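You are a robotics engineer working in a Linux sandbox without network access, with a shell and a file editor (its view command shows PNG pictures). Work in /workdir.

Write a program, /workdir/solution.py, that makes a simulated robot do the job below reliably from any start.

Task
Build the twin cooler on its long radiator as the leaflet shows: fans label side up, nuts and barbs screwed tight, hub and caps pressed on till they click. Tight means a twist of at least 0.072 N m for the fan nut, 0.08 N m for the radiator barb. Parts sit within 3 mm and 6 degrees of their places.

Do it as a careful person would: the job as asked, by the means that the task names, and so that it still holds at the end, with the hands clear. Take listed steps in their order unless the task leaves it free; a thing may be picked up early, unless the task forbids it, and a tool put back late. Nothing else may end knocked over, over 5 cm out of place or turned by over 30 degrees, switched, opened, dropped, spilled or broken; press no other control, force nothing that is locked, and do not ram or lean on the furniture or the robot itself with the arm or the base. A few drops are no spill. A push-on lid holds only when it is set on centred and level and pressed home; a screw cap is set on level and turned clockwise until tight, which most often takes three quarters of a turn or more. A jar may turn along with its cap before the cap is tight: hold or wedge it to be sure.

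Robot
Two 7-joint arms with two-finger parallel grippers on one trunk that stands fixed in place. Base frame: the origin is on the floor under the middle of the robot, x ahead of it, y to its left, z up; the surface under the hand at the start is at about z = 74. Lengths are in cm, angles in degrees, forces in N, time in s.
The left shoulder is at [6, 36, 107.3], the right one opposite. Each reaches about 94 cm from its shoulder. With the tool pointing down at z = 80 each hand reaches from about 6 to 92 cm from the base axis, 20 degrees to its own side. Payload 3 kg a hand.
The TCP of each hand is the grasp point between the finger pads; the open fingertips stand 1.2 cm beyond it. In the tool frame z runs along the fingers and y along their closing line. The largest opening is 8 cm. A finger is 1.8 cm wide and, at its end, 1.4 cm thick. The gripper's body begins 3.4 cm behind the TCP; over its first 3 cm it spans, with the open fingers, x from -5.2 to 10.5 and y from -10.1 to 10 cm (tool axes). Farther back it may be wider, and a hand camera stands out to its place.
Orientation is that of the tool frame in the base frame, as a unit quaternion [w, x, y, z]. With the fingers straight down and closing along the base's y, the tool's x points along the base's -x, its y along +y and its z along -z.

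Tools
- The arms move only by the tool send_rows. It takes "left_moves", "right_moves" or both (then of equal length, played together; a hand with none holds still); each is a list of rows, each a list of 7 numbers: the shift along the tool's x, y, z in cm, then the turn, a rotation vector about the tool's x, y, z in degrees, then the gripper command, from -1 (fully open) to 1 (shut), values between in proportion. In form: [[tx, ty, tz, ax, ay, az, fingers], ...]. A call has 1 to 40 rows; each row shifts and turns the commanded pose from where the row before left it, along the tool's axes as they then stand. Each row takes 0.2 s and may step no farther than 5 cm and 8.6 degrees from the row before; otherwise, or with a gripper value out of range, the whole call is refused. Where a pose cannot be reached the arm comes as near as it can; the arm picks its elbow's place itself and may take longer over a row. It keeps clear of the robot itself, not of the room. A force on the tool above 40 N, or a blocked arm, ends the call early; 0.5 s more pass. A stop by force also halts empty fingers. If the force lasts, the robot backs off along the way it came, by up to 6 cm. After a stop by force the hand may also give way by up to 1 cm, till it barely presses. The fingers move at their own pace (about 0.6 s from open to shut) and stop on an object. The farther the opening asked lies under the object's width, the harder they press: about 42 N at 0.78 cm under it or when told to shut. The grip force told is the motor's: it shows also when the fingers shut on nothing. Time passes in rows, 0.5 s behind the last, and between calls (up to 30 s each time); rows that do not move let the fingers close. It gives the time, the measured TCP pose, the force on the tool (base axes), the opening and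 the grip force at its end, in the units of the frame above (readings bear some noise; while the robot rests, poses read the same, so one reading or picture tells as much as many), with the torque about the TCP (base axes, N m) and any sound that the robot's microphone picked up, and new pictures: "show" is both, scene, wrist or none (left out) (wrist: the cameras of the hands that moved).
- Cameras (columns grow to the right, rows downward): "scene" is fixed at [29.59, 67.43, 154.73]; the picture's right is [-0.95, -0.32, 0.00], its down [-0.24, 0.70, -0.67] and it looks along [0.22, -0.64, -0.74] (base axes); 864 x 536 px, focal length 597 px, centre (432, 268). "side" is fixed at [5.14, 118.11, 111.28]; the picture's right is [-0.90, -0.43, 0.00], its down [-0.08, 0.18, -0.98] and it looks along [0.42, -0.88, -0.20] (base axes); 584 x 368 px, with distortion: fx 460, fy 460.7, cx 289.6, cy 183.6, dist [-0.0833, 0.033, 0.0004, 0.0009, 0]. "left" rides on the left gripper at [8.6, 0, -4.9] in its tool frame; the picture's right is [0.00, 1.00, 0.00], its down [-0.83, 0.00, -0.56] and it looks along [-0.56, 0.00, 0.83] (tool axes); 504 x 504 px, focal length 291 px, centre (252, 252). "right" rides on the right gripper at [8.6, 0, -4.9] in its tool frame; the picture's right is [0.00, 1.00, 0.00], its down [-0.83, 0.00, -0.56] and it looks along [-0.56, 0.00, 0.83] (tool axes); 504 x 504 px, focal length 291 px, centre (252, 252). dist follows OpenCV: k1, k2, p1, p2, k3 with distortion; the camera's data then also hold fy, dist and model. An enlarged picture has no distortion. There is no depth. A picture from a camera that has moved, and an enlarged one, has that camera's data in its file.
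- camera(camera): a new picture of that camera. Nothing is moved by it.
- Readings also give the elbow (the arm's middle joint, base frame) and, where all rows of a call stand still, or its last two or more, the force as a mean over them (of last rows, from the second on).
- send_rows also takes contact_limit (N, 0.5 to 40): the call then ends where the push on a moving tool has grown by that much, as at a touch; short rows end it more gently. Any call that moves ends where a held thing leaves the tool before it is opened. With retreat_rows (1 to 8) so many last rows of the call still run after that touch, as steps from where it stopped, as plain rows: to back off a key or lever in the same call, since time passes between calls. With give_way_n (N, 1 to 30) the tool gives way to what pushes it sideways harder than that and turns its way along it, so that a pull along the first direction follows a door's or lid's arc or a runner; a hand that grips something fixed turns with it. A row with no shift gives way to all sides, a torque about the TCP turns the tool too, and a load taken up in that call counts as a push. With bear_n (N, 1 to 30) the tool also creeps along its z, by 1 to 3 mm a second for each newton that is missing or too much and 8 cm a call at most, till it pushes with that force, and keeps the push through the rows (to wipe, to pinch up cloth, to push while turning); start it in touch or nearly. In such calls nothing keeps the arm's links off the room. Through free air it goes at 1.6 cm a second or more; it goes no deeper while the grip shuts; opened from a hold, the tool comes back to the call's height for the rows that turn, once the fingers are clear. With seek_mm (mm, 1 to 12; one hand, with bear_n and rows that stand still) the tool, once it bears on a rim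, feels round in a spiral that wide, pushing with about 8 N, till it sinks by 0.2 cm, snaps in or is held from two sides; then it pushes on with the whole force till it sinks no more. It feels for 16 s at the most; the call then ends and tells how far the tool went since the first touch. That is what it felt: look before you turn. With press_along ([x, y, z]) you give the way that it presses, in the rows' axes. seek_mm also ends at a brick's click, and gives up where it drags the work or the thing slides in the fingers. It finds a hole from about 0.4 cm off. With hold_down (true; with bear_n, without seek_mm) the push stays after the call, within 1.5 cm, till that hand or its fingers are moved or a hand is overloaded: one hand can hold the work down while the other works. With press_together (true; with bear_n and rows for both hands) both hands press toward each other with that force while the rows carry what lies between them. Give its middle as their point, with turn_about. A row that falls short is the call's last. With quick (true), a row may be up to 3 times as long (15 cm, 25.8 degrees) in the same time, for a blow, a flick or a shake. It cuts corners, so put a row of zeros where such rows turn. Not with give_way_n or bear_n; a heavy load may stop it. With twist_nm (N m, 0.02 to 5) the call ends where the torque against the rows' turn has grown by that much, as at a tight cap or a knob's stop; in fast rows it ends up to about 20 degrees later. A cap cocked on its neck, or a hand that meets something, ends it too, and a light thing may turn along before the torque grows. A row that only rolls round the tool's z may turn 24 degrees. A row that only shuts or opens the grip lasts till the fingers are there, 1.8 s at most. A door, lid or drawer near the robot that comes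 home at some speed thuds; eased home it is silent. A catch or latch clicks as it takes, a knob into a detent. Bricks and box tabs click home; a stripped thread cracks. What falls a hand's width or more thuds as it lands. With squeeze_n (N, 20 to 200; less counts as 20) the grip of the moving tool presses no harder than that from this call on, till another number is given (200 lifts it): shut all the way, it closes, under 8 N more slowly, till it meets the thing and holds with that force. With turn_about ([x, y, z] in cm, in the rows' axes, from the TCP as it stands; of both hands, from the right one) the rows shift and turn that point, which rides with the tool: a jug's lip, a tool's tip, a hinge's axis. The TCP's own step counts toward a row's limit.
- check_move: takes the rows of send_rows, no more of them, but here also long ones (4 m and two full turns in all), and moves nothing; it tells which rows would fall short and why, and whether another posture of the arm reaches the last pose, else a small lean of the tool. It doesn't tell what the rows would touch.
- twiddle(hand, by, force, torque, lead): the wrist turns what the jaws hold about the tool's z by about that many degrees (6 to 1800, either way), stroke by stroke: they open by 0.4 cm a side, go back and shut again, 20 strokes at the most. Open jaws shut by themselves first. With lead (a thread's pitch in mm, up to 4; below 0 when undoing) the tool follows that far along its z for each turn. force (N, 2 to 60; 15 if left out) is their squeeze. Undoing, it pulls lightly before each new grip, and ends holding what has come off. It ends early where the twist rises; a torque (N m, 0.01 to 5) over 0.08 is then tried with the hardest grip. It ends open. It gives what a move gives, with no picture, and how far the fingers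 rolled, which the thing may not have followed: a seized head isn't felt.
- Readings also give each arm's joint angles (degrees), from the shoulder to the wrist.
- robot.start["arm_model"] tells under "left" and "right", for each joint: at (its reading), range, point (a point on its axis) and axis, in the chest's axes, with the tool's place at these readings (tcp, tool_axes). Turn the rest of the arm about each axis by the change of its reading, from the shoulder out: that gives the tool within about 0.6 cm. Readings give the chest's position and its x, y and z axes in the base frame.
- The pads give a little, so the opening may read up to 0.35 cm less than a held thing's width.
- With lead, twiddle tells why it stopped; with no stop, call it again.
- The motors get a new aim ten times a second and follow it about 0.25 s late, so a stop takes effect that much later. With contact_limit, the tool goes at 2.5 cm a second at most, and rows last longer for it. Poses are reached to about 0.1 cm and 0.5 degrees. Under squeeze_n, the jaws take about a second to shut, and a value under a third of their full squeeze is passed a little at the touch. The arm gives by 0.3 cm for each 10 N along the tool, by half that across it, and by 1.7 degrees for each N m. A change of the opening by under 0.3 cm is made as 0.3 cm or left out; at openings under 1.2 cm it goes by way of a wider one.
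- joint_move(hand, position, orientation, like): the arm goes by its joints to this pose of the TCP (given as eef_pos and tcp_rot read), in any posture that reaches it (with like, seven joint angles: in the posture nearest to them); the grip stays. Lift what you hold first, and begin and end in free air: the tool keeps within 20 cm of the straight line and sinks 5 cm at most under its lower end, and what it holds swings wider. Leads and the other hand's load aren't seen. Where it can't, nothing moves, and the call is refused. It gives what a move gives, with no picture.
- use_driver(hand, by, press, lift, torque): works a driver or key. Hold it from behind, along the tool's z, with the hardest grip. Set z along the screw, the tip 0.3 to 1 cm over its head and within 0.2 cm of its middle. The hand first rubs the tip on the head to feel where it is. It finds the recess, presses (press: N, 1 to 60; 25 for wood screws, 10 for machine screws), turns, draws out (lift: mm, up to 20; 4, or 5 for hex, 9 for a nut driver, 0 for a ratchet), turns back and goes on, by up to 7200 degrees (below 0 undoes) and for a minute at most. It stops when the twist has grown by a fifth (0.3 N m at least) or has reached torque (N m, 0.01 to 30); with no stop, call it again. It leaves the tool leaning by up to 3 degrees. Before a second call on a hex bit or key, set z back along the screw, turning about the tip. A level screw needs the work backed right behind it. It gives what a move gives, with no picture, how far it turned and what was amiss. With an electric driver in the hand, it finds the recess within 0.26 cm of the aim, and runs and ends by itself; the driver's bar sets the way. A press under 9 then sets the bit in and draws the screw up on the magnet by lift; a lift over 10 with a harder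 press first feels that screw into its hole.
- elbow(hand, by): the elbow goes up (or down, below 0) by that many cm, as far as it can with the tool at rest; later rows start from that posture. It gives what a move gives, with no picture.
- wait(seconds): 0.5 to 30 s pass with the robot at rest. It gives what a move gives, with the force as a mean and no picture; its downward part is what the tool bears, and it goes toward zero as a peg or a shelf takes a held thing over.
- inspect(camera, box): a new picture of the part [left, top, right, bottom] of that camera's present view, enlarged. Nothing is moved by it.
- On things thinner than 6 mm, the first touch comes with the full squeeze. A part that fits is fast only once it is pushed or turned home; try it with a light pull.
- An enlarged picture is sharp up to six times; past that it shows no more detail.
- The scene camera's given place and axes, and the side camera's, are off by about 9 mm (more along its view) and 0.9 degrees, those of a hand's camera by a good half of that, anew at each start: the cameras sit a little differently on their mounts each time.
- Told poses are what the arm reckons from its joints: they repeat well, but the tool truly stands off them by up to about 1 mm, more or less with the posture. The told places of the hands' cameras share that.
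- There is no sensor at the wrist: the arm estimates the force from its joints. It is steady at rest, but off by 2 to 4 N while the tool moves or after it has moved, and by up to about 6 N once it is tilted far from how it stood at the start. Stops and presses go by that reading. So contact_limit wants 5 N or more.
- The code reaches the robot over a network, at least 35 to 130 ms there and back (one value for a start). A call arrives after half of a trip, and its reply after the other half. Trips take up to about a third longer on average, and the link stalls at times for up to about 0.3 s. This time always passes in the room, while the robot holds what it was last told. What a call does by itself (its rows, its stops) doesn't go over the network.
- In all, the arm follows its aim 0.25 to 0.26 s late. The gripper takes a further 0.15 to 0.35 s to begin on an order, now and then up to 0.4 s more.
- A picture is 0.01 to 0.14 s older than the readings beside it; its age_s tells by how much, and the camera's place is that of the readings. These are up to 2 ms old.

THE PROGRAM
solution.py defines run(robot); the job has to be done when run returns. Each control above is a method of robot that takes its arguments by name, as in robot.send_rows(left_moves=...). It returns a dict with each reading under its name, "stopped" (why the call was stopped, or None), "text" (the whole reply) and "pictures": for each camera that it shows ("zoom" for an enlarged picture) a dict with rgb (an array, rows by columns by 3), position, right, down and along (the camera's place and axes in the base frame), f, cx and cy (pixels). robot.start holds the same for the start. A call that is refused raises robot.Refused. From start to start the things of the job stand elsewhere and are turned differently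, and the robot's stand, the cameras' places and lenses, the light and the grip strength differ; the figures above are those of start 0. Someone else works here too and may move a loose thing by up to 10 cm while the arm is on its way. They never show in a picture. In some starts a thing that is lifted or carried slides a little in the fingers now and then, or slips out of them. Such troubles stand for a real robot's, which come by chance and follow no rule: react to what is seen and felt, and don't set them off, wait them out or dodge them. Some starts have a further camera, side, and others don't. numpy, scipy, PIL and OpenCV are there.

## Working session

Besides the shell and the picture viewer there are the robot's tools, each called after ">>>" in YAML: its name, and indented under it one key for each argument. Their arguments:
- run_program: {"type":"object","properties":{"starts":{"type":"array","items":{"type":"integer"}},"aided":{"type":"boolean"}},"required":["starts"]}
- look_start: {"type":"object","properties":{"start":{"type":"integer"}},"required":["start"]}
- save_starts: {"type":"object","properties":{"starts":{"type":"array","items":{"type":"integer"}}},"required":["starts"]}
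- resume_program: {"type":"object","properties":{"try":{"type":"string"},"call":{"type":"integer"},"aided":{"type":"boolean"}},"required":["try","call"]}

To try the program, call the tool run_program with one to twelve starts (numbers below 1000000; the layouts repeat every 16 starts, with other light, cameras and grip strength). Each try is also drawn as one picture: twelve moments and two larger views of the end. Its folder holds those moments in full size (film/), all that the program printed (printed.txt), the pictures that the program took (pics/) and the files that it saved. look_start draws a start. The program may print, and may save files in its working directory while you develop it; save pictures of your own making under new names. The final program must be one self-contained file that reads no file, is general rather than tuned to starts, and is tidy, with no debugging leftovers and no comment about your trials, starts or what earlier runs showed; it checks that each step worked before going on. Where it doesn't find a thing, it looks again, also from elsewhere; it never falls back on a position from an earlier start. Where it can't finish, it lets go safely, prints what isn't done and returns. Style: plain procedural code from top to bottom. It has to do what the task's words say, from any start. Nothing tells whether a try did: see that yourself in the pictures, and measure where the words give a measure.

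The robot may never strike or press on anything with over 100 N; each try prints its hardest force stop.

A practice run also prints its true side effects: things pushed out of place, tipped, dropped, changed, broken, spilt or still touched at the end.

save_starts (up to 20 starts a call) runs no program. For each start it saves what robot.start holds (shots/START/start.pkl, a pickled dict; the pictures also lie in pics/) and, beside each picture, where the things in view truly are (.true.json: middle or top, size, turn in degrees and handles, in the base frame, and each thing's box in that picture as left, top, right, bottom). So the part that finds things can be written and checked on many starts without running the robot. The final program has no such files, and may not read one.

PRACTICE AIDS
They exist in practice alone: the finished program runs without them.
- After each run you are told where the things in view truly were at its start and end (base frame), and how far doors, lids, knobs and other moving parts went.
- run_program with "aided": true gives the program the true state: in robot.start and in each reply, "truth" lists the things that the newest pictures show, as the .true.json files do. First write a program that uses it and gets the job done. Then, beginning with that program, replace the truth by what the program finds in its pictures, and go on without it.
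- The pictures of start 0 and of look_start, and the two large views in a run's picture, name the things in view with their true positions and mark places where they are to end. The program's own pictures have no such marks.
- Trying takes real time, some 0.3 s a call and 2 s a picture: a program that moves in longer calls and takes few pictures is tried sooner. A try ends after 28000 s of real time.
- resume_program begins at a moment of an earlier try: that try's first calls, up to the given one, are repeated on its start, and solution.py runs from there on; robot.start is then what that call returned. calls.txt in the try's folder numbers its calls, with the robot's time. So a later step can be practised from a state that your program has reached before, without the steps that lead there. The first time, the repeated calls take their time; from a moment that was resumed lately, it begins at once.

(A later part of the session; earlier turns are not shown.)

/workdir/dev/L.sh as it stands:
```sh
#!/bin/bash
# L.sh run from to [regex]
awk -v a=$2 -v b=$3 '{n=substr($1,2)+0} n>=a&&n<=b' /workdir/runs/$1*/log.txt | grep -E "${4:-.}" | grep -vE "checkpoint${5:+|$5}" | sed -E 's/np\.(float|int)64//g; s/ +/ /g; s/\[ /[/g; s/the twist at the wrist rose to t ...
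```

>>> run_program:
  starts: [128,129,130,131,132,133,135,137,138,139,140,141]
  aided: true

```text
start 128: the program ran to its end; ended at 1285 s after 741 calls; force stops 0; side effects: none; picture: runs/024_start128/film.png
truly, at the start (base frame, cm): long radiator middle [65.5, -8.8, 77.7], turned 85.0 degrees; fan shroud middle [44.3, 0.3, 74.5], turned -93.0 degrees; radiator fan middle [60.9, 17.5, 75.2], turned -116.0 degrees; finger guard middle [42.8, 14.5, 74.7], turned -90.0 degrees; fan shroud middle [44.7, -13.7, 74.5], turned -91.0 degrees; radiator fan middle [60.3, -33.3, 75.2], turned -90.0 degrees; finger guard middle [45.0, -31.8, 74.7], turned -85.0 degrees; radiator barb middle [76.8, -45.9, 75.0], turned -64.0 degrees; radiator barb middle [40.3, -49.4, 75.0], turned 165.0 degrees; fan hub middle [76.2, 35.1, 74.8], turned 88.0 degrees; fan nut middle [37.5, 24.7, 74.8], turned -51.0 degrees; fan nut middle [36.0, 34.3, 74.8], turned -175.0 degrees; fan nut middle [53.4, 33.7, 74.8], turned 62.0 degrees; fan nut middle [35.0, 2.4, 74.8], turned 173.0 degrees; stud cap middle [41.6, -41.0, 74.6], turned 123.0 degrees; stud cap middle [47.0, -50.3, 74.6], turned -30.0 degrees
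truly, at the end (base frame, cm): long radiator middle [65.5, -8.7, 77.7], turned 85.0 degrees; fan shroud middle [44.3, 0.3, 74.5], turned -93.0 degrees; radiator fan middle [60.9, 17.5, 75.2], turned -116.0 degrees; finger guard middle [42.8, 14.5, 74.7], turned -90.0 degrees; fan shroud middle [44.7, -13.7, 74.5], turned -91.0 degrees; radiator fan middle [60.3, -33.3, 75.2], turned -90.0 degrees; finger guard middle [45.0, -31.8, 74.7], turned -85.0 degrees; radiator barb middle [69.3, 4.8, 78.7], turned 116.0 degrees; radiator barb middle [44.4, -14.1, 75.4], turned -94.0 degrees; fan hub middle [76.2, 35.1, 74.8], turned 88.0 degrees; fan nut middle [37.5, 24.7, 74.8], turned -51.0 degrees; fan nut middle [36.0, 34.3, 74.8], turned -175.0 degrees; fan nut middle [53.4, 33.7, 74.8], turned 62.0 degrees; fan nut middle [35.0, 2.4, 74.8], turned 173.0 degrees; stud cap middle [41.6, -41.0, 74.6], turned 123.0 degrees; stud cap middle [47.0, -50.3, 74.6], turned -30.0 degrees
Not done: 1 of 2 of the barbs not fitted.
Not done: 1 of 1 of the hubs not fitted.
Not done: 2 of 2 of the shrouds not fitted.
Not done: 2 of 2 of the fans not fitted.
Not done: 2 of 2 of the guards not fitted.
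Not done: 4 of 4 of the nuts not fitted.
Not done: 4 of 4 of the caps not fitted.

start 129: the program ran to its end; ended at 2822 s after 1473 calls; force stops 0; side effects: none; picture: runs/024_start129/film.png
truly, at the start (base frame, cm): long radiator middle [65.4, -13.6, 77.7], turned -91.0 degrees; fan shroud middle [45.1, -7.0, 74.5], turned 93.0 degrees; radiator fan middle [66.2, 12.1, 75.2], turned -90.0 degrees; finger guard middle [50.0, 9.3, 74.7], turned -91.0 degrees; fan shroud middle [50.7, -21.5, 74.5], turned -83.0 degrees; radiator fan middle [64.9, -38.7, 75.2], turned -94.0 degrees; finger guard middle [49.8, -36.8, 74.7], turned -95.0 degrees; radiator barb middle [63.2, -58.0, 75.0], turned -82.0 degrees; radiator barb middle [54.0, -58.2, 75.0], turned -35.0 degrees; fan hub middle [88.1, 19.2, 74.8], turned 16.0 degrees; fan nut middle [65.0, 29.5, 74.8], turned -113.0 degrees; fan nut middle [41.3, 18.9, 74.8], turned -179.0 degrees; fan nut middle [47.7, 28.4, 74.8], turned -170.0 degrees; fan nut middle [75.3, 14.2, 74.8], turned 104.0 degrees; stud cap middle [39.9, -30.6, 74.6], turned 180.0 degrees; stud cap middle [54.8, -53.2, 74.6], turned 169.0 degrees
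truly, at the end (base frame, cm): long radiator middle [65.7, -13.3, 77.7], turned -91.0 degrees; fan shroud middle [65.6, -18.8, 77.5], turned -1.0 degrees; radiator fan middle [65.8, -6.7, 79.2], turned 179.0 degrees; finger guard middle [65.8, -6.8, 81.2], turned 89.0 degrees; fan shroud middle [65.9, -6.8, 77.5], turned 89.0 degrees; radiator fan middle [65.7, -18.8, 79.2], turned -91.0 degrees; finger guard middle [65.6, -18.7, 81.2], turned -91.0 degrees; radiator barb middle [62.9, -27.1, 78.7], turned -30.0 degrees; radiator barb middle [68.1, -27.2, 78.7], turned -104.0 degrees; fan hub middle [66.0, 0.7, 78.0], turned -91.0 degrees; fan nut middle [60.7, -1.4, 81.5], turned -28.0 degrees; fan nut middle [60.3, -23.9, 81.5], turned -141.0 degrees; fan nut middle [71.2, -1.6, 81.5], turned 126.0 degrees; fan nut middle [70.8, -24.1, 81.5], turned 140.0 degrees; stud cap middle [71.0, -12.1, 81.5], turned -25.0 degrees; stud cap middle [71.0, -13.6, 81.5], turned -20.0 degrees

start 130: the program ran to its end; ended at 2660 s after 1372 calls; force stops 0; side effects: none; picture: runs/024_start130/film.png
truly, at the start (base frame, cm): long radiator middle [49.5, -3.5, 77.7], turned -90.0 degrees; fan shroud middle [33.5, 2.7, 74.5], turned -119.0 degrees; radiator fan middle [52.1, 20.9, 75.2], turned 25.0 degrees; finger guard middle [34.7, 22.2, 74.7], turned -92.0 degrees; fan shroud middle [34.2, -23.7, 74.5], turned -90.0 degrees; radiator fan middle [67.7, -41.2, 75.2], turned 175.0 degrees; finger guard middle [49.0, -26.7, 74.7], turned -180.0 degrees; radiator barb middle [39.8, -34.8, 75.0], turned 170.0 degrees; radiator barb middle [53.9, -49.4, 75.0], turned -168.0 degrees; fan hub middle [50.1, 32.8, 75.2], turned -30.0 degrees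; fan nut middle [43.6, 33.9, 75.2], turned 150.0 degrees; fan nut middle [28.9, 35.5, 74.8], turned 46.0 degrees; fan nut middle [63.0, 28.7, 74.8], turned 133.0 degrees; fan nut middle [68.3, 21.3, 74.8], turned -163.0 degrees; stud cap middle [34.7, -35.4, 74.6], turned 68.0 degrees; stud cap middle [60.0, -29.6, 74.6], turned -177.0 degrees
truly, at the end (base frame, cm): long radiator middle [49.7, -3.6, 77.7], turned -90.0 degrees; fan shroud middle [49.8, 3.0, 77.5], turned 180.0 degrees; radiator fan middle [49.7, 3.1, 79.2], turned -90.0 degrees; finger guard middle [49.7, -9.0, 81.2], turned -90.0 degrees; fan shroud middle [49.7, -9.0, 77.5], turned -180.0 degrees; radiator fan middle [49.7, -9.0, 79.2], turned -180.0 degrees; finger guard middle [49.7, 3.0, 81.2], turned 90.0 degrees; radiator barb middle [47.1, -17.4, 78.7], turned 177.0 degrees; radiator barb middle [52.3, -17.4, 78.7], turned -82.0 degrees; fan hub middle [49.7, 10.5, 78.0], turned 90.0 degrees; fan nut middle [55.0, 8.3, 81.5], turned -54.0 degrees; fan nut middle [55.0, -14.2, 81.5], turned -13.0 degrees; fan nut middle [44.5, 8.3, 81.5], turned 79.0 degrees; fan nut middle [44.5, -14.2, 81.5], turned 75.0 degrees; stud cap middle [44.5, -2.2, 81.5], turned 51.0 degrees; stud cap middle [55.0, -2.2, 81.5], turned -87.0 degrees
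[1109] REFUSED left [  58.121  -27.345   89.156 -100.     -31.      -0.125] [ 47.162  54.603  -0.     66.956  
[1113] REFUSED left [ 48.444 -31.229  91.742  60.     43.      0.162] [51.236 49.546 -0.    72.793 52.584 53.2

start 131: the program ran to its end; ended at 1295 s after 796 calls; force stops 0; side effects: none; picture: runs/024_start131/film.png
truly, at the start (base frame, cm): long radiator middle [54.4, -2.8, 77.7], turned -97.0 degrees; fan shroud middle [37.5, 3.2, 74.5], turned -93.0 degrees; radiator fan middle [55.2, 22.0, 75.2], turned -95.0 degrees; finger guard middle [36.5, 21.4, 74.7], turned -63.0 degrees; fan shroud middle [36.9, -11.1, 74.5], turned -87.0 degrees; radiator fan middle [56.4, -26.8, 75.2], turned -179.0 degrees; finger guard middle [37.1, -28.0, 74.7], turned 32.0 degrees; radiator barb middle [55.7, -47.4, 75.0], turned 6.0 degrees; radiator barb middle [68.3, -43.4, 75.0], turned 85.0 degrees; fan hub middle [47.9, 39.0, 74.8], turned 99.0 degrees; fan nut middle [70.6, 18.5, 74.8], turned -6.0 degrees; fan nut middle [70.1, 25.6, 74.8], turned -179.0 degrees; fan nut middle [59.0, 32.9, 75.2], turned -83.0 degrees; fan nut middle [55.2, 39.4, 74.8], turned -138.0 degrees; stud cap middle [39.6, -39.4, 75.0], turned 12.0 degrees; stud cap middle [39.6, -46.7, 74.6], turned 33.0 degrees
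truly, at the end (base frame, cm): long radiator middle [54.4, -2.8, 77.7], turned -97.0 degrees; fan shroud middle [37.5, 3.2, 74.5], turned -93.0 degrees; radiator fan middle [55.1, 22.0, 75.2], turned -96.0 degrees; finger guard middle [36.5, 21.4, 74.7], turned -63.0 degrees; fan shroud middle [36.9, -11.1, 74.5], turned -87.0 degrees; radiator fan middle [56.4, -26.8, 75.2], turned -179.0 degrees; finger guard middle [37.1, -28.0, 74.7], turned 32.0 degrees; radiator barb middle [61.8, 16.1, 75.4], turned 35.0 degrees; radiator barb middle [68.3, -43.4, 75.0], turned 85.0 degrees; fan hub middle [47.9, 39.0, 74.8], turned 99.0 degrees; fan nut middle [70.6, 18.5, 74.8], turned -6.0 degrees; fan nut middle [70.1, 25.6, 74.8], turned -179.0 degrees; fan nut middle [59.0, 32.9, 75.2], turned -83.0 degrees; fan nut middle [55.2, 39.4, 74.8], turned -138.0 degrees; stud cap middle [39.6, -39.4, 75.0], turned 12.0 degrees; stud cap middle [39.6, -46.7, 74.6], turned 33.0 degrees
Not done: 2 of 2 of the barbs not fitted.
Not done: 1 of 1 of the hubs not fitted.
Not done: 2 of 2 of the shrouds not fitted.
Not done: 2 of 2 of the fans not fitted.
Not done: 2 of 2 of the guards not fitted.
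Not done: 4 of 4 of the nuts not fitted.
Not done: 4 of 4 of the caps not fitted.

start 132: the program ran to its end; ended at 2656 s after 1346 calls; force stops 1, the hardest at 40 N; side effects: none; picture: runs/024_start132/film.png
truly, at the start (base frame, cm): long radiator middle [64.9, -8.5, 77.7], turned -90.0 degrees; fan shroud middle [49.4, -2.0, 74.5], turned -82.0 degrees; radiator fan middle [63.8, 17.8, 75.2], turned -84.0 degrees; finger guard middle [47.7, 15.0, 74.7], turned -3.0 degrees; fan shroud middle [51.3, -16.6, 74.5], turned -90.0 degrees; radiator fan middle [72.4, -33.7, 75.2], turned -178.0 degrees; finger guard middle [56.6, -33.2, 74.7], turned -81.0 degrees; radiator barb middle [88.5, -42.5, 75.0], turned 132.0 degrees; radiator barb middle [82.1, -41.1, 75.0], turned 162.0 degrees; fan hub middle [67.7, 33.2, 74.8], turned -85.0 degrees; fan nut middle [58.4, 32.8, 74.8], turned 14.0 degrees; fan nut middle [53.0, 23.8, 74.8], turned 9.0 degrees; fan nut middle [75.7, 29.0, 74.8], turned -1.0 degrees; fan nut middle [75.9, 8.2, 74.8], turned -151.0 degrees; stud cap middle [66.0, -49.4, 74.6], turned -65.0 degrees; stud cap middle [75.3, -17.8, 74.6], turned 109.0 degrees
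truly, at the end (base frame, cm): long radiator middle [64.7, -8.4, 77.7], turned -91.0 degrees; fan shroud middle [64.8, -1.8, 77.5], turned -91.0 degrees; radiator fan middle [64.8, -1.8, 79.2], turned -1.0 degrees; finger guard middle [64.7, -1.8, 81.2], turned -91.0 degrees; fan shroud middle [64.7, -13.8, 77.5], turned 179.0 degrees; radiator fan middle [64.7, -13.8, 79.2], turned 179.0 degrees; finger guard middle [64.6, -13.7, 81.2], turned -91.0 degrees; radiator barb middle [61.9, -22.1, 78.7], turned -19.0 degrees; radiator barb middle [67.1, -22.2, 78.7], turned -131.0 degrees; fan hub middle [64.9, 5.7, 78.0], turned 89.0 degrees; fan nut middle [59.3, -18.9, 81.5], turned -91.0 degrees; fan nut middle [69.8, -19.1, 81.5], turned -70.0 degrees; fan nut middle [70.1, 3.4, 81.5], turned -12.0 degrees; fan nut middle [59.6, 3.6, 81.5], turned -137.0 degrees; stud cap middle [59.5, -6.9, 81.5], turned 79.0 degrees; stud cap middle [59.4, -8.4, 81.5], turned -114.0 degrees

start 133: the program ran to its end; ended at 3126 s after 1740 calls; force stops 0; side effects: none; picture: runs/024_start133/film.png
truly, at the start (base frame, cm): long radiator middle [57.6, -14.2, 77.7], turned -92.0 degrees; fan shroud middle [40.6, -4.9, 74.5], turned -83.0 degrees; radiator fan middle [53.2, 12.4, 75.2], turned -84.0 degrees; finger guard middle [36.9, 13.8, 74.7], turned 10.0 degrees; fan shroud middle [39.8, -24.6, 74.5], turned 86.0 degrees; radiator fan middle [60.3, -39.5, 75.2], turned -49.0 degrees; finger guard middle [38.2, -39.4, 74.7], turned -82.0 degrees; radiator barb middle [81.1, -45.0, 75.0], turned -80.0 degrees; radiator barb middle [69.3, -57.8, 75.0], turned -71.0 degrees; fan hub middle [76.8, 13.7, 74.8], turned -133.0 degrees; fan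 nut middle [30.7, -6.9, 74.8], turned -7.0 degrees; fan nut middle [63.6, 11.2, 74.8], turned -140.0 degrees; fan nut middle [75.6, 6.4, 74.8], turned 146.0 degrees; fan nut middle [39.7, 30.1, 74.8], turned 9.0 degrees; stud cap middle [68.6, -50.6, 74.6], turned 64.0 degrees; stud cap middle [50.0, -58.8, 74.6], turned 81.0 degrees
truly, at the end (base frame, cm): long radiator middle [57.9, -14.6, 77.7], turned -92.0 degrees; fan shroud middle [58.2, -8.0, 77.5], turned 88.0 degrees; radiator fan middle [58.2, -8.0, 79.2], turned -2.0 degrees; finger guard middle [58.1, -8.0, 81.2], turned -2.0 degrees; fan shroud middle [57.7, -19.9, 77.5], turned -2.0 degrees; radiator fan middle [57.7, -20.0, 79.2], turned 88.0 degrees; finger guard middle [57.7, -19.9, 81.2], turned 178.0 degrees; radiator barb middle [60.0, -28.4, 78.7], turned -87.0 degrees; radiator barb middle [54.8, -28.3, 78.7], turned -9.0 degrees; fan hub middle [58.3, -0.5, 78.0], turned -92.0 degrees; fan nut middle [62.8, -25.4, 81.5], turned -173.0 degrees; fan nut middle [53.0, -2.5, 81.5], turned 37.0 degrees; fan nut middle [63.5, -2.9, 81.5], turned 165.0 degrees; fan nut middle [52.3, -25.0, 81.5], turned 122.0 degrees; stud cap middle [63.0, -12.1, 81.2], turned 115.0 degrees; stud cap middle [63.2, -13.4, 81.5], turned 144.0 degrees
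[391] REFUSED left [ 44.15  -23.716  86.152  14.098  34.      0.   ] [49.85  53.007  0.    69.    31.096 76.62

start 135: the program ran to its end; ended at 1279 s after 748 calls; force stops 0; side effects: none; picture: runs/024_start135/film.png
truly, at the start (base frame, cm): long radiator middle [65.6, -20.6, 77.7], turned -90.0 degrees; fan shroud middle [48.3, -11.3, 74.5], turned -92.0 degrees; radiator fan middle [69.7, 3.3, 75.2], turned 171.0 degrees; finger guard middle [47.2, 4.0, 74.7], turned -6.0 degrees; fan shroud middle [47.6, -25.5, 74.5], turned -90.0 degrees; radiator fan middle [88.7, -56.0, 75.2], turned 109.0 degrees; finger guard middle [50.4, -45.1, 74.7], turned -113.0 degrees; radiator barb middle [48.7, -63.7, 75.0], turned -127.0 degrees; radiator barb middle [43.6, -58.9, 75.0], turned 159.0 degrees; fan hub middle [89.2, 15.7, 74.8], turned -172.0 degrees; fan nut middle [57.6, 18.8, 75.2], turned 82.0 degrees; fan nut middle [77.1, 24.2, 74.8], turned 152.0 degrees; fan nut middle [77.4, 13.0, 74.8], turned -121.0 degrees; fan nut middle [50.8, 23.4, 74.8], turned -134.0 degrees; stud cap middle [53.9, -60.1, 74.6], turned -15.0 degrees; stud cap middle [77.2, -31.1, 74.6], turned -159.0 degrees
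truly, at the end (base frame, cm): long radiator middle [42.7, -51.6, 78.4], turned -118.0 degrees; fan shroud middle [45.4, -11.3, 74.5], turned -92.0 degrees; radiator fan middle [69.7, 3.3, 75.2], turned 171.0 degrees; finger guard middle [47.2, 4.0, 74.7], turned -6.0 degrees; fan shroud middle [45.5, -26.0, 74.5], turned -104.0 degrees; radiator fan middle [88.7, -56.0, 75.2], turned 109.0 degrees; finger guard middle [50.0, -45.7, 74.7], turned -114.0 degrees; radiator barb middle [33.8, -62.5, 78.2], turned 115.0 degrees; radiator barb middle [59.9, 12.0, 75.4], turned 4.0 degrees; fan hub middle [89.2, 15.7, 74.8], turned -172.0 degrees; fan nut middle [57.6, 18.8, 75.2], turned 82.0 degrees; fan nut middle [77.1, 24.2, 74.8], turned 152.0 degrees; fan nut middle [77.4, 13.0, 74.8], turned -121.0 degrees; fan nut middle [50.8, 23.4, 74.8], turned -134.0 degrees; stud cap middle [53.9, -60.1, 74.6], turned -15.0 degrees; stud cap middle [77.2, -31.1, 74.6], turned -159.0 degrees
Not done: 1 of 2 of the barbs not fitted.
Not done: 1 of 1 of the hubs not fitted.
Not done: 2 of 2 of the shrouds not fitted.
Not done: 2 of 2 of the fans not fitted.
Not done: 2 of 2 of the guards not fitted.
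Not done: 4 of 4 of the nuts not fitted.
Not done: 4 of 4 of the caps not fitted.

start 137: the program ran to its end; ended at 2520 s after 1284 calls; force stops 0; side effects: none; picture: runs/024_start137/film.png
truly, at the start (base frame, cm): long radiator middle [70.6, -3.2, 77.7], turned 84.0 degrees; fan shroud middle [49.8, 4.0, 74.5], turned -92.0 degrees; radiator fan middle [69.6, 21.5, 75.2], turned -18.0 degrees; finger guard middle [48.0, 18.5, 74.7], turned -92.0 degrees; fan shroud middle [49.6, -11.8, 74.5], turned -19.0 degrees; radiator fan middle [88.0, -33.9, 75.2], turned -103.0 degrees; finger guard middle [48.0, -29.7, 74.7], turned 29.0 degrees; radiator barb middle [66.4, -23.3, 75.0], turned -139.0 degrees; radiator barb middle [55.5, -48.0, 75.0], turned -26.0 degrees; fan hub middle [76.0, 39.4, 74.8], turned 95.0 degrees; fan nut middle [51.9, 27.7, 74.8], turned -114.0 degrees; fan nut middle [67.6, 38.5, 74.8], turned 102.0 degrees; fan nut middle [59.1, 11.1, 74.8], turned -140.0 degrees; fan nut middle [59.4, 28.1, 74.8], turned 161.0 degrees; stud cap middle [76.3, -48.9, 74.6], turned 179.0 degrees; stud cap middle [81.5, -22.0, 74.6], turned -78.0 degrees
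truly, at the end (base frame, cm): long radiator middle [70.3, -2.9, 77.7], turned 84.0 degrees; fan shroud middle [70.9, 2.4, 77.5], turned -6.0 degrees; radiator fan middle [69.6, -9.4, 79.2], turned -6.0 degrees; finger guard middle [69.6, -9.5, 81.2], turned 84.0 degrees; fan shroud middle [69.6, -9.5, 77.5], turned -6.0 degrees; radiator fan middle [70.9, 2.4, 79.2], turned -6.0 degrees; finger guard middle [70.9, 2.4, 81.2], turned -6.0 degrees; radiator barb middle [69.2, 11.1, 78.7], turned -149.0 degrees; radiator barb middle [74.4, 10.5, 78.7], turned 4.0 degrees; fan hub middle [68.8, -17.0, 78.0], turned -96.0 degrees; fan nut middle [66.2, 8.2, 81.5], turned 168.0 degrees; fan nut middle [63.8, -14.2, 81.5], turned 95.0 degrees; fan nut middle [74.3, -15.3, 81.5], turned -105.0 degrees; fan nut middle [76.7, 7.1, 81.5], turned -79.0 degrees; stud cap middle [65.1, -2.2, 81.5], turned 14.0 degrees; stud cap middle [75.5, -3.4, 81.5], turned 1.0 degrees

start 138: the program ran to its end; ended at 930 s after 599 calls; force stops 0; side effects: none; picture: runs/024_start138/film.png
truly, at the start (base frame, cm): long radiator middle [57.3, -3.4, 77.7], turned -95.0 degrees; fan shroud middle [38.5, 2.8, 74.5], turned -86.0 degrees; radiator fan middle [59.4, 22.0, 75.2], turned 32.0 degrees; finger guard middle [37.6, 19.7, 74.7], turned 165.0 degrees; fan shroud middle [37.4, -12.6, 74.5], turned -81.0 degrees; radiator fan middle [59.2, -28.7, 75.2], turned -113.0 degrees; finger guard middle [37.8, -27.6, 74.7], turned -89.0 degrees; radiator barb middle [70.8, -31.2, 75.0], turned -173.0 degrees; radiator barb middle [73.0, -41.3, 75.0], turned 92.0 degrees; fan hub middle [43.4, 38.6, 74.8], turned 87.0 degrees; fan nut middle [32.1, 35.9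, 74.8], turned -96.0 degrees; fan nut middle [47.8, 25.4, 74.8], turned 45.0 degrees; fan nut middle [35.3, 30.9, 74.8], turned -85.0 degrees; fan nut middle [61.9, 33.4, 75.2], turned 41.0 degrees; stud cap middle [41.5, -47.7, 74.6], turned -137.0 degrees; stud cap middle [53.9, -45.1, 74.6], turned 113.0 degrees
truly, at the end (base frame, cm): long radiator middle [57.3, -3.4, 77.7], turned -95.0 degrees; fan shroud middle [38.5, 2.8, 74.5], turned -86.0 degrees; radiator fan middle [59.4, 22.0, 75.2], turned 32.0 degrees; finger guard middle [37.6, 19.7, 74.7], turned 165.0 degrees; fan shroud middle [37.4, -12.6, 74.5], turned -81.0 degrees; radiator fan middle [59.2, -28.7, 75.2], turned -113.0 degrees; finger guard middle [37.8, -27.6, 74.7], turned -89.0 degrees; radiator barb middle [53.5, -16.9, 78.7], turned 81.0 degrees; radiator barb middle [89.3, -51.9, 75.0], turned 141.0 degrees; fan hub middle [43.4, 38.6, 74.8], turned 87.0 degrees; fan nut middle [32.1, 35.9, 74.8], turned -96.0 degrees; fan nut middle [47.8, 25.4, 74.8], turned 45.0 degrees; fan nut middle [35.3, 30.9, 74.8], turned -85.0 degrees; fan nut middle [61.9, 33.4, 75.2], turned 41.0 degrees; stud cap middle [41.5, -47.7, 74.6], turned -137.0 degrees; stud cap middle [53.9, -45.1, 74.6], turned 113.0 degrees
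Not done: 1 of 2 of the barbs not fitted.
Not done: 1 of 1 of the hubs not fitted.
Not done: 2 of 2 of the shrouds not fitted.
Not done: 2 of 2 of the fans not fitted.
Not done: 2 of 2 of the guards not fitted.
Not done: 4 of 4 of the nuts not fitted.
Not done: 4 of 4 of the caps not fitted.

start 139: the program ran to its end; ended at 1493 s after 1105 calls; force stops 0; side effects: twin radiator on the floor; shroud on the floor; radiator fan on the floor; guard on the floor; shroud on the floor; radiator fan on the floor; picture: runs/024_start139/film.png
truly, at the start (base frame, cm): long radiator middle [64.6, -2.4, 77.7], turned -93.0 degrees; fan shroud middle [48.8, 6.2, 74.5], turned 5.0 degrees; radiator fan middle [64.1, 21.7, 75.2], turned -83.0 degrees; finger guard middle [48.2, 21.5, 74.7], turned -79.0 degrees; fan shroud middle [49.8, -11.5, 74.5], turned -86.0 degrees; radiator fan middle [67.1, -27.7, 75.2], turned -86.0 degrees; finger guard middle [50.8, -28.3, 74.7], turned 159.0 degrees; radiator barb middle [56.6, -40.3, 75.4], turned -147.0 degrees; radiator barb middle [81.3, -40.7, 75.0], turned 28.0 degrees; fan hub middle [77.0, 13.3, 74.8], turned 3.0 degrees; fan nut middle [44.1, 32.1, 74.8], turned 93.0 degrees; fan nut middle [74.3, 20.3, 74.8], turned -179.0 degrees; fan nut middle [72.8, 38.4, 74.8], turned 15.0 degrees; fan nut middle [75.6, 27.6, 74.8], turned -150.0 degrees; stud cap middle [60.7, -50.0, 74.6], turned -58.0 degrees; stud cap middle [52.2, -40.6, 75.0], turned 94.0 degrees
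truly, at the end (base frame, cm): long radiator middle [-20.6, -36.0, 6.0], turned 6.0 degrees; fan shroud middle [-27.1, -36.9, 6.0], turned -159.0 degrees; radiator fan middle [-27.3, -35.2, 6.0], turned -153.0 degrees; finger guard middle [-27.6, -33.2, 6.0], turned 7.0 degrees; fan shroud middle [-15.3, -35.4, 6.0], turned 5.0 degrees; radiator fan middle [-15.5, -33.3, 6.0], turned 68.0 degrees; finger guard middle [-53.0, -41.9, 0.7], turned 108.0 degrees; radiator barb middle [-7.0, -33.4, 3.4], turned 6.0 degrees; radiator barb middle [-7.0, -33.4, 8.6], turned -174.0 degrees; fan hub middle [-34.7, -37.2, 6.0], turned -174.0 degrees; fan nut middle [44.1, 32.1, 74.8], turned 93.0 degrees; fan nut middle [74.3, 20.3, 74.8], turned -179.0 degrees; fan nut middle [-32.8, -33.6, 11.3], turned 7.0 degrees; fan nut middle [75.6, 27.6, 74.8], turned -150.0 degrees; stud cap middle [60.7, -50.0, 74.6], turned -58.0 degrees; stud cap middle [52.2, -40.6, 75.0], turned 94.0 degrees
Not done: 4 of 4 of the nuts not fitted.
Not done: 4 of 4 of the caps not fitted.

start 140: the program ran to its end; ended at 2540 s after 1395 calls; force stops 0; side effects: none; picture: runs/024_start140/film.png
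truly, at the start (base frame, cm): long radiator middle [61.1, -23.3, 77.7], turned -88.0 degrees; fan shroud middle [42.8, -13.1, 74.5], turned -88.0 degrees; radiator fan middle [61.7, 1.3, 75.2], turned -90.0 degrees; finger guard middle [45.1, 2.1, 74.7], turned -75.0 degrees; fan shroud middle [42.8, -30.6, 74.5], turned -158.0 degrees; radiator fan middle [60.5, -48.5, 75.2], turned -94.0 degrees; finger guard middle [44.2, -47.6, 74.7], turned -90.0 degrees; radiator barb middle [66.6, -63.2, 75.0], turned 3.0 degrees; radiator barb middle [52.0, -66.9, 75.0], turned 106.0 degrees; fan hub middle [64.1, 19.1, 74.8], turned 148.0 degrees; fan nut middle [36.6, 17.9, 74.8], turned 60.0 degrees; fan nut middle [34.4, 2.5, 74.8], turned -6.0 degrees; fan nut middle [42.4, 18.4, 74.8], turned 176.0 degrees; fan nut middle [36.8, 13.2, 74.8], turned -170.0 degrees; stud cap middle [35.2, -45.0, 74.6], turned -174.0 degrees; stud cap middle [78.2, -61.6, 74.6], turned 160.0 degrees
truly, at the end (base frame, cm): long radiator middle [61.6, -23.6, 77.7], turned -88.0 degrees; fan shroud middle [61.4, -17.0, 77.5], turned 92.0 degrees; radiator fan middle [61.4, -17.0, 79.2], turned -88.0 degrees; finger guard middle [61.4, -17.0, 81.2], turned -178.0 degrees; fan shroud middle [61.8, -29.0, 77.5], turned 92.0 degrees; radiator fan middle [61.8, -29.0, 79.2], turned -88.0 degrees; finger guard middle [61.8, -29.1, 81.2], turned -178.0 degrees; radiator barb middle [64.6, -37.4, 78.7], turned 53.0 degrees; radiator barb middle [59.4, -37.5, 78.7], turned -95.0 degrees; fan hub middle [61.2, -9.6, 78.0], turned 92.0 degrees; fan nut middle [67.1, -34.1, 81.5], turned 72.0 degrees; fan nut middle [66.5, -11.7, 81.5], turned -123.0 degrees; fan nut middle [56.0, -11.9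, 81.5], turned -154.0 degrees; fan nut middle [56.6, -34.4, 81.5], turned -169.0 degrees; stud cap middle [56.3, -23.9, 81.5], turned 50.0 degrees; stud cap middle [66.8, -23.7, 81.5], turned -23.0 degrees

start 141: the program ran to its end; ended at 1929 s after 973 calls; force stops 0; side effects: none; picture: runs/024_start141/film.png
truly, at the start (base frame, cm): long radiator middle [63.7, -2.8, 77.7], turned -94.0 degrees; fan shroud middle [45.8, 3.7, 74.5], turned -89.0 degrees; radiator fan middle [67.2, 21.5, 75.2], turned -176.0 degrees; finger guard middle [45.1, 20.4, 74.7], turned 123.0 degrees; fan shroud middle [45.6, -12.4, 74.5], turned -96.0 degrees; radiator fan middle [60.6, -28.3, 75.2], turned -92.0 degrees; finger guard middle [42.7, -28.4, 74.7], turned 164.0 degrees; radiator barb middle [80.2, -40.2, 75.0], turned -2.0 degrees; radiator barb middle [57.4, -42.9, 75.0], turned -13.0 degrees; fan hub middle [54.9, 36.8, 75.0], turned 90.0 degrees; fan nut middle [58.0, 26.0, 74.8], turned -101.0 degrees; fan nut middle [38.9, 36.1, 74.8], turned 115.0 degrees; fan nut middle [80.1, 34.2, 74.8], turned -34.0 degrees; fan nut middle [79.0, 30.2, 74.8], turned -21.0 degrees; stud cap middle [79.8, -28.4, 74.6], turned -73.0 degrees; stud cap middle [90.2, -25.1, 74.6], turned 108.0 degrees
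truly, at the end (base frame, cm): long radiator middle [64.3, -2.7, 77.7], turned -92.0 degrees; fan shroud middle [64.6, 3.9, 77.5], turned -92.0 degrees; radiator fan middle [64.6, 3.9, 79.2], turned 88.0 degrees; finger guard middle [64.5, 3.8, 81.2], turned 88.0 degrees; fan shroud middle [64.1, -8.2, 77.5], turned 88.0 degrees; radiator fan middle [64.1, -8.1, 79.2], turned -2.0 degrees; finger guard middle [64.1, -8.1, 81.2], turned -93.0 degrees; radiator barb middle [61.2, -16.4, 78.7], turned 176.0 degrees; radiator barb middle [66.4, -16.6, 78.7], turned 59.0 degrees; fan hub middle [64.8, 11.3, 78.0], turned -92.0 degrees; fan nut middle [70.0, 8.9, 81.5], turned -137.0 degrees; fan nut middle [58.6, -13.2, 81.5], turned 63.0 degrees; fan nut middle [59.5, 9.3, 81.5], turned 127.0 degrees; fan nut middle [83.5, -28.8, 74.8], turned 10.0 degrees; stud cap middle [79.8, -28.4, 74.6], turned -73.0 degrees; stud cap middle [74.0, -33.0, 74.6], turned -12.0 degrees
Not done: 1 of 4 of the nuts not fitted.
Not done: 4 of 4 of the caps not fitted.
```

```bash
cd /workdir; for s in 128 129 130 131 132 133 135 137 138 139 140 141; do echo "== $s"; W=130 dev/L.sh 024_start$s 0 3000 'SETBACK|HARD|ELBOW|sought|REFUSED' | head -20; done
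```

```text
== 128
[208] SETBACK the barb was not gripped
[249] SETBACK the barb is not where it was
[302] SETBACK the barb is not where it was
[354] SETBACK the barb is not where it was
[406] SETBACK the barb is not where it was
[425] SETBACK the barb is not where it was
[476] SETBACK the barb is not where it was
[528] SETBACK the barb is not where it was
[580] SETBACK the barb is not where it was
[632] SETBACK the barb is not where it was
[684] SETBACK the barb is not where it was
[736] SETBACK the barb is not where it was
== 129
[403] SETBACK the shroud is not where it was
[427] SETBACK the shroud could not be brought over its place
[454] SETBACK the shroud could not be brought over its place
[481] SETBACK the shroud could not be brought over its place
[1312] SETBACK the cap slipped out
== 130
[608] SETBACK the guard is not where it was
[1109] REFUSED left [58.12 -27.34 89.15 -100. -31. -0.12] [47.16 54.60 -0. 66.95 35.90 44.56 -75.77] it found no way there; nothin
[1109] SETBACK the left arm would not swing
[1113] REFUSED left [48.44 -31.22 91.74 60. 43. 0.16] [51.23 49.54 -0. 72.79 52.58 53.24 79.97] it found no way there; nothing mov
[1113] SETBACK the left arm would not swing
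[1116] HARD send_rows the left forearm leant on something, up to 23 N L [49.1 72.8 -1.6 54.6 -45.8 23.3 -112.7] R [-2.6 -64.1 0.1 
[1118] HARD send_rows the left forearm leant on something, up to 45 N L [48.9 73.3 -1.4 53.7 -45.6 23.3 -112.9] R [-2.6 -64.1 0. 1
[1119] HARD send_rows the left forearm leant on something, up to 6 N L [48.9 73.4 -1.2 53.5 -45.5 23.8 -113.4] R [-2.6 -64.1 0.1 1
== 131
[92] SETBACK the barb is not where it was
[212] SETBACK the barb could not be brought over its place
[273] SETBACK the barb could not be brought over its place
[334] SETBACK the barb could not be brought over its place
[395] SETBACK the barb could not be brought over its place
[456] SETBACK the barb could not be brought over its place
[517] SETBACK the barb could not be brought over its place
[579] SETBACK the barb could not be brought over its place
[639] SETBACK the barb could not be brought over its place
[701] SETBACK the barb could not be brought over its place
[762] SETBACK the barb could not be brought over its place
[792] SETBACK the barb slipped out
== 132
[354] sought 0.17 [-0.17 0.37 0.17 -0.49 0.35 0.23] ['the left tool went since the first touch: [-0.26, 0.38, -0.48]']
[459] SETBACK the fan slipped out
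[512] sought -0.05 [0.41 0.16 -0.05 0.29 -0.28 -0.18] ['the left tool went since the first touch: [0.33, 0.17, 0.0]']
[612] sought -0.12 [-0.06 -0.09 -0.12 -2.58 -0.03 1.29] ['the right tool went since the first touch: [-0.11, -0.14, -0.92]', 'stop
[705] sought 0.57 [0.07 -0.20 0.57 -0.90 0.21 0.20] ['the left tool went since the first touch: [0.04, -0.22, -0.04]']
[929] sought 0.51 [-0.23 -0.70 0.51 -0.61 -0.19 -0.04] ['the right tool went since the first touch: [-0.3, -0.75, -0.35]']
[1022] SETBACK the cap slipped out
[1294] HARD send_rows stopped in row 1 (right hand): the force on the tool passed its limit at 40 N (the readings are from after t
[1342] sought 0.08 [0.35 -0.32 0.08 -0.19 -0.01 -0.32] ['the right tool went since the first touch: [0.29, -0.32, -0.92]', 'heard:
== 133
[391] REFUSED left [44.15 -23.71 86.15 14.09 34. 0. ] [49.85 53.00 0. 69. 31.09 76.62 51.53] it found no way there; nothing moved
[391] SETBACK the left arm would not swing
[1372] SETBACK the cap slipped out
[1434] SETBACK the cap did not go on
[1490] SETBACK the radiator is not where it was
[1552] SETBACK the cap did not go on
[1610] SETBACK the cap did not go on
[1671] SETBACK the cap did not go on
[1729] sought -0.27 [0.27 0.33 -0.27 0.2 0.21 0.91] ['the right tool went since the first touch: [0.2, 0.2, -1.24]', 'stopped in r
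== 135
[249] SETBACK the barb slipped out
[281] SETBACK the barb slipped out
[313] SETBACK the barb slipped out
[384] SETBACK the radiator was not found
[428] SETBACK the radiator was not found
[472] SETBACK the radiator was not found
[517] SETBACK the radiator was not found
[561] SETBACK the radiator was not found
[606] SETBACK the radiator was not found
[650] SETBACK the radiator was not found
[693] SETBACK the radiator was not found
[736] SETBACK the radiator was not found
== 137
[1123] sought 0.13 [0.15 0.38 0.13 -0.22 -0.01 0.03] ['the right tool went since the first touch: [0.06, 0.34, -0.54]', 'heard: sn
== 138
[76] SETBACK the barb slipped out
[180] SETBACK the barb is not where it was
[195] SETBACK the barb is not where it was
[209] SETBACK the barb is not where it was
[226] SETBACK the barb is not where it was
[273] SETBACK no barb can be gripped
[319] SETBACK no barb can be gripped
[365] SETBACK no barb can be gripped
[411] SETBACK no barb can be gripped
[457] SETBACK no barb can be gripped
[503] SETBACK no barb can be gripped
[549] SETBACK no barb can be gripped
[595] SETBACK no barb can be gripped
== 139
[61] SETBACK the right hand was stopped on its way
[718] SETBACK the nut is not fast in its place
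[744] SETBACK the nut slipped out
[762] SETBACK the nut is not where it was
[780] SETBACK the nut is not where it was
[828] SETBACK the radiator was not found
[867] SETBACK the radiator was not found
[906] SETBACK the radiator was not found
[945] SETBACK the radiator was not found
[984] SETBACK the radiator was not found
[1023] SETBACK the radiator was not found
[1062] SETBACK the radiator was not found
[1101] SETBACK the radiator was not found
== 140
[157] SETBACK the right hand was stopped on its way
[394] SETBACK the shroud could not be brought over its place
[419] SETBACK the shroud could not be brought over its place
[663] sought -0.01 [0.09 -0.40 -0.01 0.25 2.91 -0.04 ] ['the right tool went since the first touch: [0.12, -0.29, -1.9]', 'stopped
== 141
[583] sought -0.05 [0.16 -0.25 -0.05 0.40 -0.24 0.00] ['the right tool went since the first touch: [0.21, -0.28, 0.0]']
[947] sought 0.63 [0.08 0.12 0.63 1.56 0.02 -0.33] ["left joints allow a turn about the tool's z of: [0.0, 0.0]", 'the left tool w
[957] sought 0.84 [0.10 0.31 0.84 0.60 0.22 -0.33] ["left joints allow a turn about the tool's z of: [0.0, -10.0]", 'the left tool
[964] SETBACK the radiator is not where it was
[966] SETBACK there is no free way for the left hand
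[967] SETBACK there is no free way for the left hand
[968] SETBACK there is no free way for the left hand
```

```bash
cd /workdir; W=200 dev/L.sh 024_start139 660 790 . 'cand|ends'
```

```text
[664] hover fit [72.71 38.40 75.73 41.90 -0.04 -0.02] 0.73 [0.02 -0.02 -0.05 -0.10 0.11 -1.30]
[667] shut 1.61 1.8 [0.05 -0.02 -0.05 ]
[669] grip nut 0.77 [0.03 0.00 -0.03 -0.00 0.51 0.06 ] 0.62
[673] grip nut 0.9 [-0.00 -0.00 0.00 -0.06 0.10 -0.08] 0.19
[677] radiator 4 0.7 [0.02 -0.05 0.03 -0.06 -0.28 -0.01] 73.94
[677] way left [60.01 9.62 82.29 58.61 -0.58 0.10] 280
[679] grip nut 0.89 [0. -0. -0.00 -0.03 0.01 -0.05] 0.37
[683] radiator 4 0.69 [0.01 0.02 0.01 0.02 -0.03 0.00] 73.96
[685] set on nut 0.44 False [1.0, -0.5, 1.4]
[686] twiddle 0.41 None 2 [-0.03 -0.00 0.41 -150.08 0.08 0.08 ] 2.62
[688] twiddle 0.83 None 2 [-0.05 -0.00 0.43 -149.92 0.00 0.32] 2.8
[690] twiddle 1.25 None 2 [-0.04 -0.01 0.40 -150.16 0.08 -0.08] 2.8
[692] twiddle 1.66 None 2 [-0.04 0.00 0.37 -149.59 0.00 0.16] 2.62
[694] twiddle 2.08 None 2 [-0.06 -0.05 0.30 -150.40 0.16 -0.00] 2.73
[696] twiddle 2.5 None 2 [-0.09 -0.04 0.25 -149.92 -0.24 -0.07] 2.8
[698] twiddle 2.91 None 2 [-0.00 -0.01 0.26 -149.92 -0.08 0.08] 2.83
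[700] twiddle 3.33 None 2 [-0.04 -0.00 0.24 -150.08 0.32 -0.16] 2.62
[702] twiddle 3.75 None 2 [-0.07 -0.02 0.25 -150.08 -0.00 -0.16] 2.73
[704] twiddle 4.16 None 2 [-0.15 -0.11 -0.01 -149.92 -0. 0. ] 2.8
[706] twiddle 4.58 None 2 [-0.24 -0.18 0.21 -150.08 0.16 -0.00] 2.8
[708] twiddle 5.0 None 2 [-0.16 -0.25 -0.03 -149.92 -0.16 0.00] 2.62
[710] twiddle 5.41 None 2 [-0.02 -0.16 0.14 -150.08 0.00 0.16] 2.73
[712] twiddle 5.83 None 2 [-0.18 -0.21 -0.05 -149.92 -0.08 -0.08 ] 2.83
[714] twiddle 6.18 TQ 3 [0.11 0.05 -0.03 -115.18 -0. 0. ] 2.62
[716] twiddle 6.18 the grip shut on nothing 0 [-0.05 -0.09 0.03 -0.05 -0.2 -0.11] 0.0
[718] SETBACK the nut is not fast in its place
[719] TRUE [('diator', [65.2, -1.3, 77.7], -95.0), ('an nut', [44.1, 32.1, 74.8], 93.0), ('an nut', [74.3, 20.3, 74.8], -179.0), ('an nut', [61.0, 11.0, 81.5], 8.0), ('an nut', [75.6, 27.6, 74.8], -15
[726] study nut 0.46 0.13 [60.93 11.00 80.61] 0.68
[726] study nut 0.46 0.13 [60.93 11.00 80.61] 0.68
[726] plan nut ['left', 'right'] right ('right', 'fit', 0, (-1.0))
[729] hover fit [60.95 11.02 82.41 190.08 -0.49 0.47] 0.70 [-0.01 0.05 0.03 1.15 -0.17 -3.06]
[732] shut 1.71 1.8 [-0.01 -0.00 -0.04]
[734] grip nut 0.79 [0.01 -0.02 -0.05 -0.62 0.81 -0.05 ] 0.24
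[738] grip nut 0.63 [0.07 0.07 0.09 5.91 -2.87 -0.21] 6.84
[743] radiator 5 0.15 [0.14 0.16 0.07 0.19 0.33 1.02] 74.03
[744] posture off [7.95 21.92 1. -15.73 -0.29 -6.89 -29.64] [-2.45 -64.12 -0. 160.13 -0.00 83.99 -2.45]
[744] NOT ARRIVED right [-9.73 4.47 -3.65 1.16 -0.46 -38.42] [-2.7, -1.2, 0.9] ['time: 1173.6', 'heard: thud, thud, thud, thud', 'stopped (right hand): the held thing left the tool; the commanded pose
[744] SETBACK the nut slipped out
[745] TRUE [('diator', [-17.0, -36.7, 6.0], 11.0), ('an nut', [44.1, 32.1, 74.8], 93.0), ('an nut', [74.3, 20.3, 74.8], -179.0), ('an nut', [-29.4, -35.1, 11.3], 10.0), ('an nut', [75.6, 27.6, 74.8], 
[754] truth [([44.1, 32.1, 74.8], [1.8, 1.8, 1.6], 93.0), ([74.3, 20.3, 74.8], [1.8, 1.8, 1.6], -179.0), ([-32.8, -33.6, 11.3], [1.8, 1.8, 1.6], 7.0), ([75.6, 27.6, 74.8], [1.8, 1.8, 1.6], -150.0)]
[754] near nut [38.74 -32.60 74. ] [((0.71), [52.1, -40.5, 75.2], 0), ((0.12), [37.3, -36.0, 74.8], 90), ((0.1), [37.3, -20.9, 74.9], 90)]
[762] study nut 0.16 0.09 [51.86 -40.93 75.92] 179.98
[762] study nut 0.16 0.09 [51.86 -40.93 75.92] 179.98
[762] SETBACK the nut is not where it was
[763] TRUE [('diator', [-20.6, -36.0, 6.0], 6.0), ('an nut', [44.1, 32.1, 74.8], 93.0), ('an nut', [74.3, 20.3, 74.8], -179.0), ('an nut', [-32.8, -33.6, 11.3], 7.0), ('an nut', [75.6, 27.6, 74.8], -1
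[772] truth [([44.1, 32.1, 74.8], [1.8, 1.8, 1.6], 93.0), ([74.3, 20.3, 74.8], [1.8, 1.8, 1.6], -179.0), ([-32.8, -33.6, 11.3], [1.8, 1.8, 1.6], 7.0), ([75.6, 27.6, 74.8], [1.8, 1.8, 1.6], -150.0)]
[772] near nut [38.74 -32.60 74. ] [((0.34), [52.0, -40.6, 75.2], 0), ((0.13), [37.5, -20.1, 74.9], 90), ((0.12), [37.9, -36.9, 74.9], 90)]
[780] study nut 0.18 0.11 [52.27 -39.67 75.25 ] 89.97
[780] study nut 0.18 0.11 [52.27 -39.67 75.25 ] 89.97
[780] SETBACK the nut is not where it was
[781] TRUE [('diator', [-20.6, -36.0, 6.0], 6.0), ('an nut', [44.1, 32.1, 74.8], 93.0), ('an nut', [74.3, 20.3, 74.8], -179.0), ('an nut', [-32.8, -33.6, 11.3], 7.0), ('an nut', [75.6, 27.6, 74.8], -1
[790] truth [([44.1, 32.1, 74.8], [1.8, 1.8, 1.6], 93.0), ([74.3, 20.3, 74.8], [1.8, 1.8, 1.6], -179.0), ([-32.8, -33.6, 11.3], [1.8, 1.8, 1.6], 7.0), ([75.6, 27.6, 74.8], [1.8, 1.8, 1.6], -150.0)]
[790] near nut [38.74 -32.60 74. ] [((0.19), [52.0, -40.6, 75.2], 0), ((0.14), [37.4, -20.1, 74.9], 90), ((0.11), [37.2, -36.8, 74.6], 90)]
```

```bash
cd /workdir; W=200 dev/L.sh 024_start135 205 345 . 'cand|ends'; cat dev/m.py
```

```text
[208] study barb 0.58 0.22 [61.83 -49.53 74.99] 89.97
[208] study barb 0.58 0.22 [61.83 -49.53 74.99] 89.97
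[208] plan barb ['right'] right ('right', 'turn', (1), (3.78))
[213] hover turn [62.43 -47.92 75.46 69.70 47. 0. ] 0.52 [0.00 -0. -0.06 0.04 0.02 -1.03]
[216] shut 1.87 2.0 [0.07 0.05 0.08]
[218] grip barb 0.63 [-0.02 0.00 -0.05 0.13 1.06 0.02] 91.07
[224] grip barb 0.61 [-0.00 -0.00 0.00 -0.09 0.39 0.23] 13.19
[225] set [61.91 -48.47 75.92 80. -31. 0.17] False [-0.1, -2.7, 0.9] 13.31
[237] study barb 0.43 0.17 [61.92 -48.35 74.00] 0.02
[237] study barb 0.43 0.17 [61.92 -48.35 74.00] 0.02
[237] plan barb ['right'] right ('right', 'fit', 0, (-0.45))
[242] hover fit [61.93 -48.35 75.75 58.46 0.00 0.02] 0.62 [-0.04 0.00 0.01 0.00 -0.05 -10.78]
[245] shut 1.83 2.0 [-0.01 0.01 0.00]
[247] grip barb 0.74 [0.00 -0.00 0.00 0.12 -0.51 0.22] 0.56
[249] NOT ARRIVED right [0.02 0.02 -0.01 0.02 -0.00 0.05] [0.7, -1.5, -0.5] ['time: 428.3', "right joints allow a turn about the tool's z of: [230.0, -170.0]", 'stopped in row 2 (right hand): the held
[249] SETBACK the barb slipped out
[250] TRUE [('diator', [65.6, -20.7, 77.7], -90.0), ('r barb', [62.9, -34.4, 78.7], 99.0), ('r barb', [62.6, -48.4, 75.4], -93.0)]
[251] NOT ARRIVED right [-0.00 -0.00 0.01 0. -0. -0.15] [0.9, -1.4, -0.5] ['time: 429.0', "right joints allow a turn about the tool's z of: [230.0, -170.0]", 'stopped in row 1 (right hand): the held t
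[259] truth [([62.9, -34.4, 78.7], [2.0, 2.0, 2.9], 99.0), ([64.2, -48.6, 75.0], [2.0, 2.0, 2.9], -104.0)]
[259] near barb [61.91 -48.36 74. ] [((0.26), [61.8, -34.9, 78.0], 90), ((0.23), [72.1, -62.6, 75.0], 90), ((0.19), [64.3, -48.7, 74.9], 104)]
[263] study barb 0.47 0.23 [62.91 -34.48 77.28] 0.24
[263] study barb 0.47 0.23 [62.91 -34.48 77.28] 0.24
[263] plan barb ['right'] right ('right', 'fit', 0, (-0.56))
[266] hover fit [62.91 -34.48 79.03 14.03 0.01 0.24] 0.42 [-0.01 -0.04 -0.18 -0.12 -0.04 -2.08]
[269] shut 1.99 2.0 [-0.03 -0.03 0.04]
[271] grip barb 0.38 [-0.06 -0.01 0.01 0.51 1.55 -0.20] 1.60
[275] grip barb 0.39 [-0.09 -0.02 0.02 -1.09 2.17 -0.13] 2.48
[280] radiator 5 0.10 [0.04 0.09 -0.05 0.07 -0.02 -0.06] 73.99
[281] posture off [3.82 44.61 -2.1 -23.72 -0.29 -21.89 -55.07 ] [-2.52 -64.11 -0. 160.12 -0.00 83.99 -2.53 ]
[281] NOT ARRIVED right [-20.96 0.38 2.55 0.23 -1.31 -56.97] [-1.3, -1.5, 0.3] ['time: 483.6', 'stopped (right hand): the held thing left the tool; the commanded pose is now the measured one']
[281] SETBACK the barb slipped out
[282] TRUE [('diator', [44.4, -49.8, 83.7], -115.0), ('r barb', [36.7, -59.8, 89.9], 121.0), ('r barb', [64.2, -48.6, 75.0], -104.0)]
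[291] truth [([33.8, -62.5, 78.2], [2.0, 2.0, 2.9], 115.0), ([64.2, -48.6, 75.0], [2.0, 2.0, 2.9], -104.0)]
[291] near barb [50.08 -36.49 74. ] [((0.4), [63.4, -48.9, 75.0], 90), ((0.18), [42.1, -22.9, 76.0], 90), ((0.14), [39.9, -30.0, 75.0], 90)]
[299] study barb 0.41 0.20 [62.95 -48.50 75.38] 105.16
[299] study barb 0.41 0.20 [62.95 -48.50 75.38] 105.16
[299] plan barb ['right'] right ('right', 'turn', (1), (3.5))
[303] hover turn [64.53 -48.77 75.63 170.37 -31. 0. ] 0.47 [0.02 0.03 -0.01 -0.08 0.18 0.19]
[306] shut 1.83 2.0 [0.02 -0.01 0.06]
[308] grip barb 0.63 [0.05 0.00 -0.04 0.30 1.16 0.01] 104.17
[313] NOT ARRIVED right [0.76 -0.03 -0.70 -0.09 0.20 -0.06] [2.7, -0.7, 1.6] ['time: 545.9', "right joints allow a turn about the tool's z of: [220.0, -170.0]", 'stopped in row 2 (right hand): the hel
[313] SETBACK the barb slipped out
[314] TRUE [('diator', [42.7, -51.6, 78.4], -118.0), ('r barb', [33.8, -62.5, 78.2], 115.0), ('r barb', [63.6, -50.0, 75.0], 170.0)]
[323] truth [([33.8, -62.5, 78.2], [2.0, 2.0, 2.9], 115.0), ([63.6, -50.0, 75.0], [2.0, 2.0, 2.9], 170.0)]
[323] near barb [64.02 -48.01 74. ] [((0.34), [63.6, -50.1, 75.0], 90), ((0.33), [53.5, -60.7, 75.0], 90), ((0.21), [73.0, -62.1, 75.0], 90)]
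[331] study barb 0.33 0.18 [63.87 -48.72 74.99] 90.04
[331] study barb 0.33 0.18 [63.87 -48.72 74.99] 90.04
[331] plan barb ['right'] right ('right', 'turn', (1), (3.7))
[335] hover turn [63.63 -50.33 75.51 81.25 -31. 0. ] 0.44 [-0.02 0.05 0.01 0.78 -0.40 24.31]
[338] shut 1.83 2.0 [-0.01 0.05 0.00]
[340] grip barb 0.37 [-0.33 -0.03 0.20 -0.16 5.35 0.17 ] 84.68
"""montage of trace pictures: m.py run n1 n2 ... (call numbers or globs)"""
import sys,glob,cv2,numpy as np
run=glob.glob('/workdir/runs/'+sys.argv[1]+'*')[0] if not sys.argv[1].startswith('/') else sys.argv[1]
fs=[f for a in sys.argv[2:] for f in sorted(glob.glob(run+('/v%04d_*.jpg'%int(a) if a.isdigit() else '/'+a)))]
n=min(len(fs),3 if len(fs)<=6 and len(fs)!=4 else 4); S=420 if n<=3 else 340
ims=[cv2.resize(cv2.imread(f),(S,S),interpolation=cv2.INTER_AREA) for f in fs]
while len(ims)%n: ims.append(np.zeros_like(ims[0]))
cv2.imwrite('/workdir/pics/a.png',np.vstack([np.hstack(ims[i:i+n]) for i in range(0,len(ims),n)])); print(len(fs))
```

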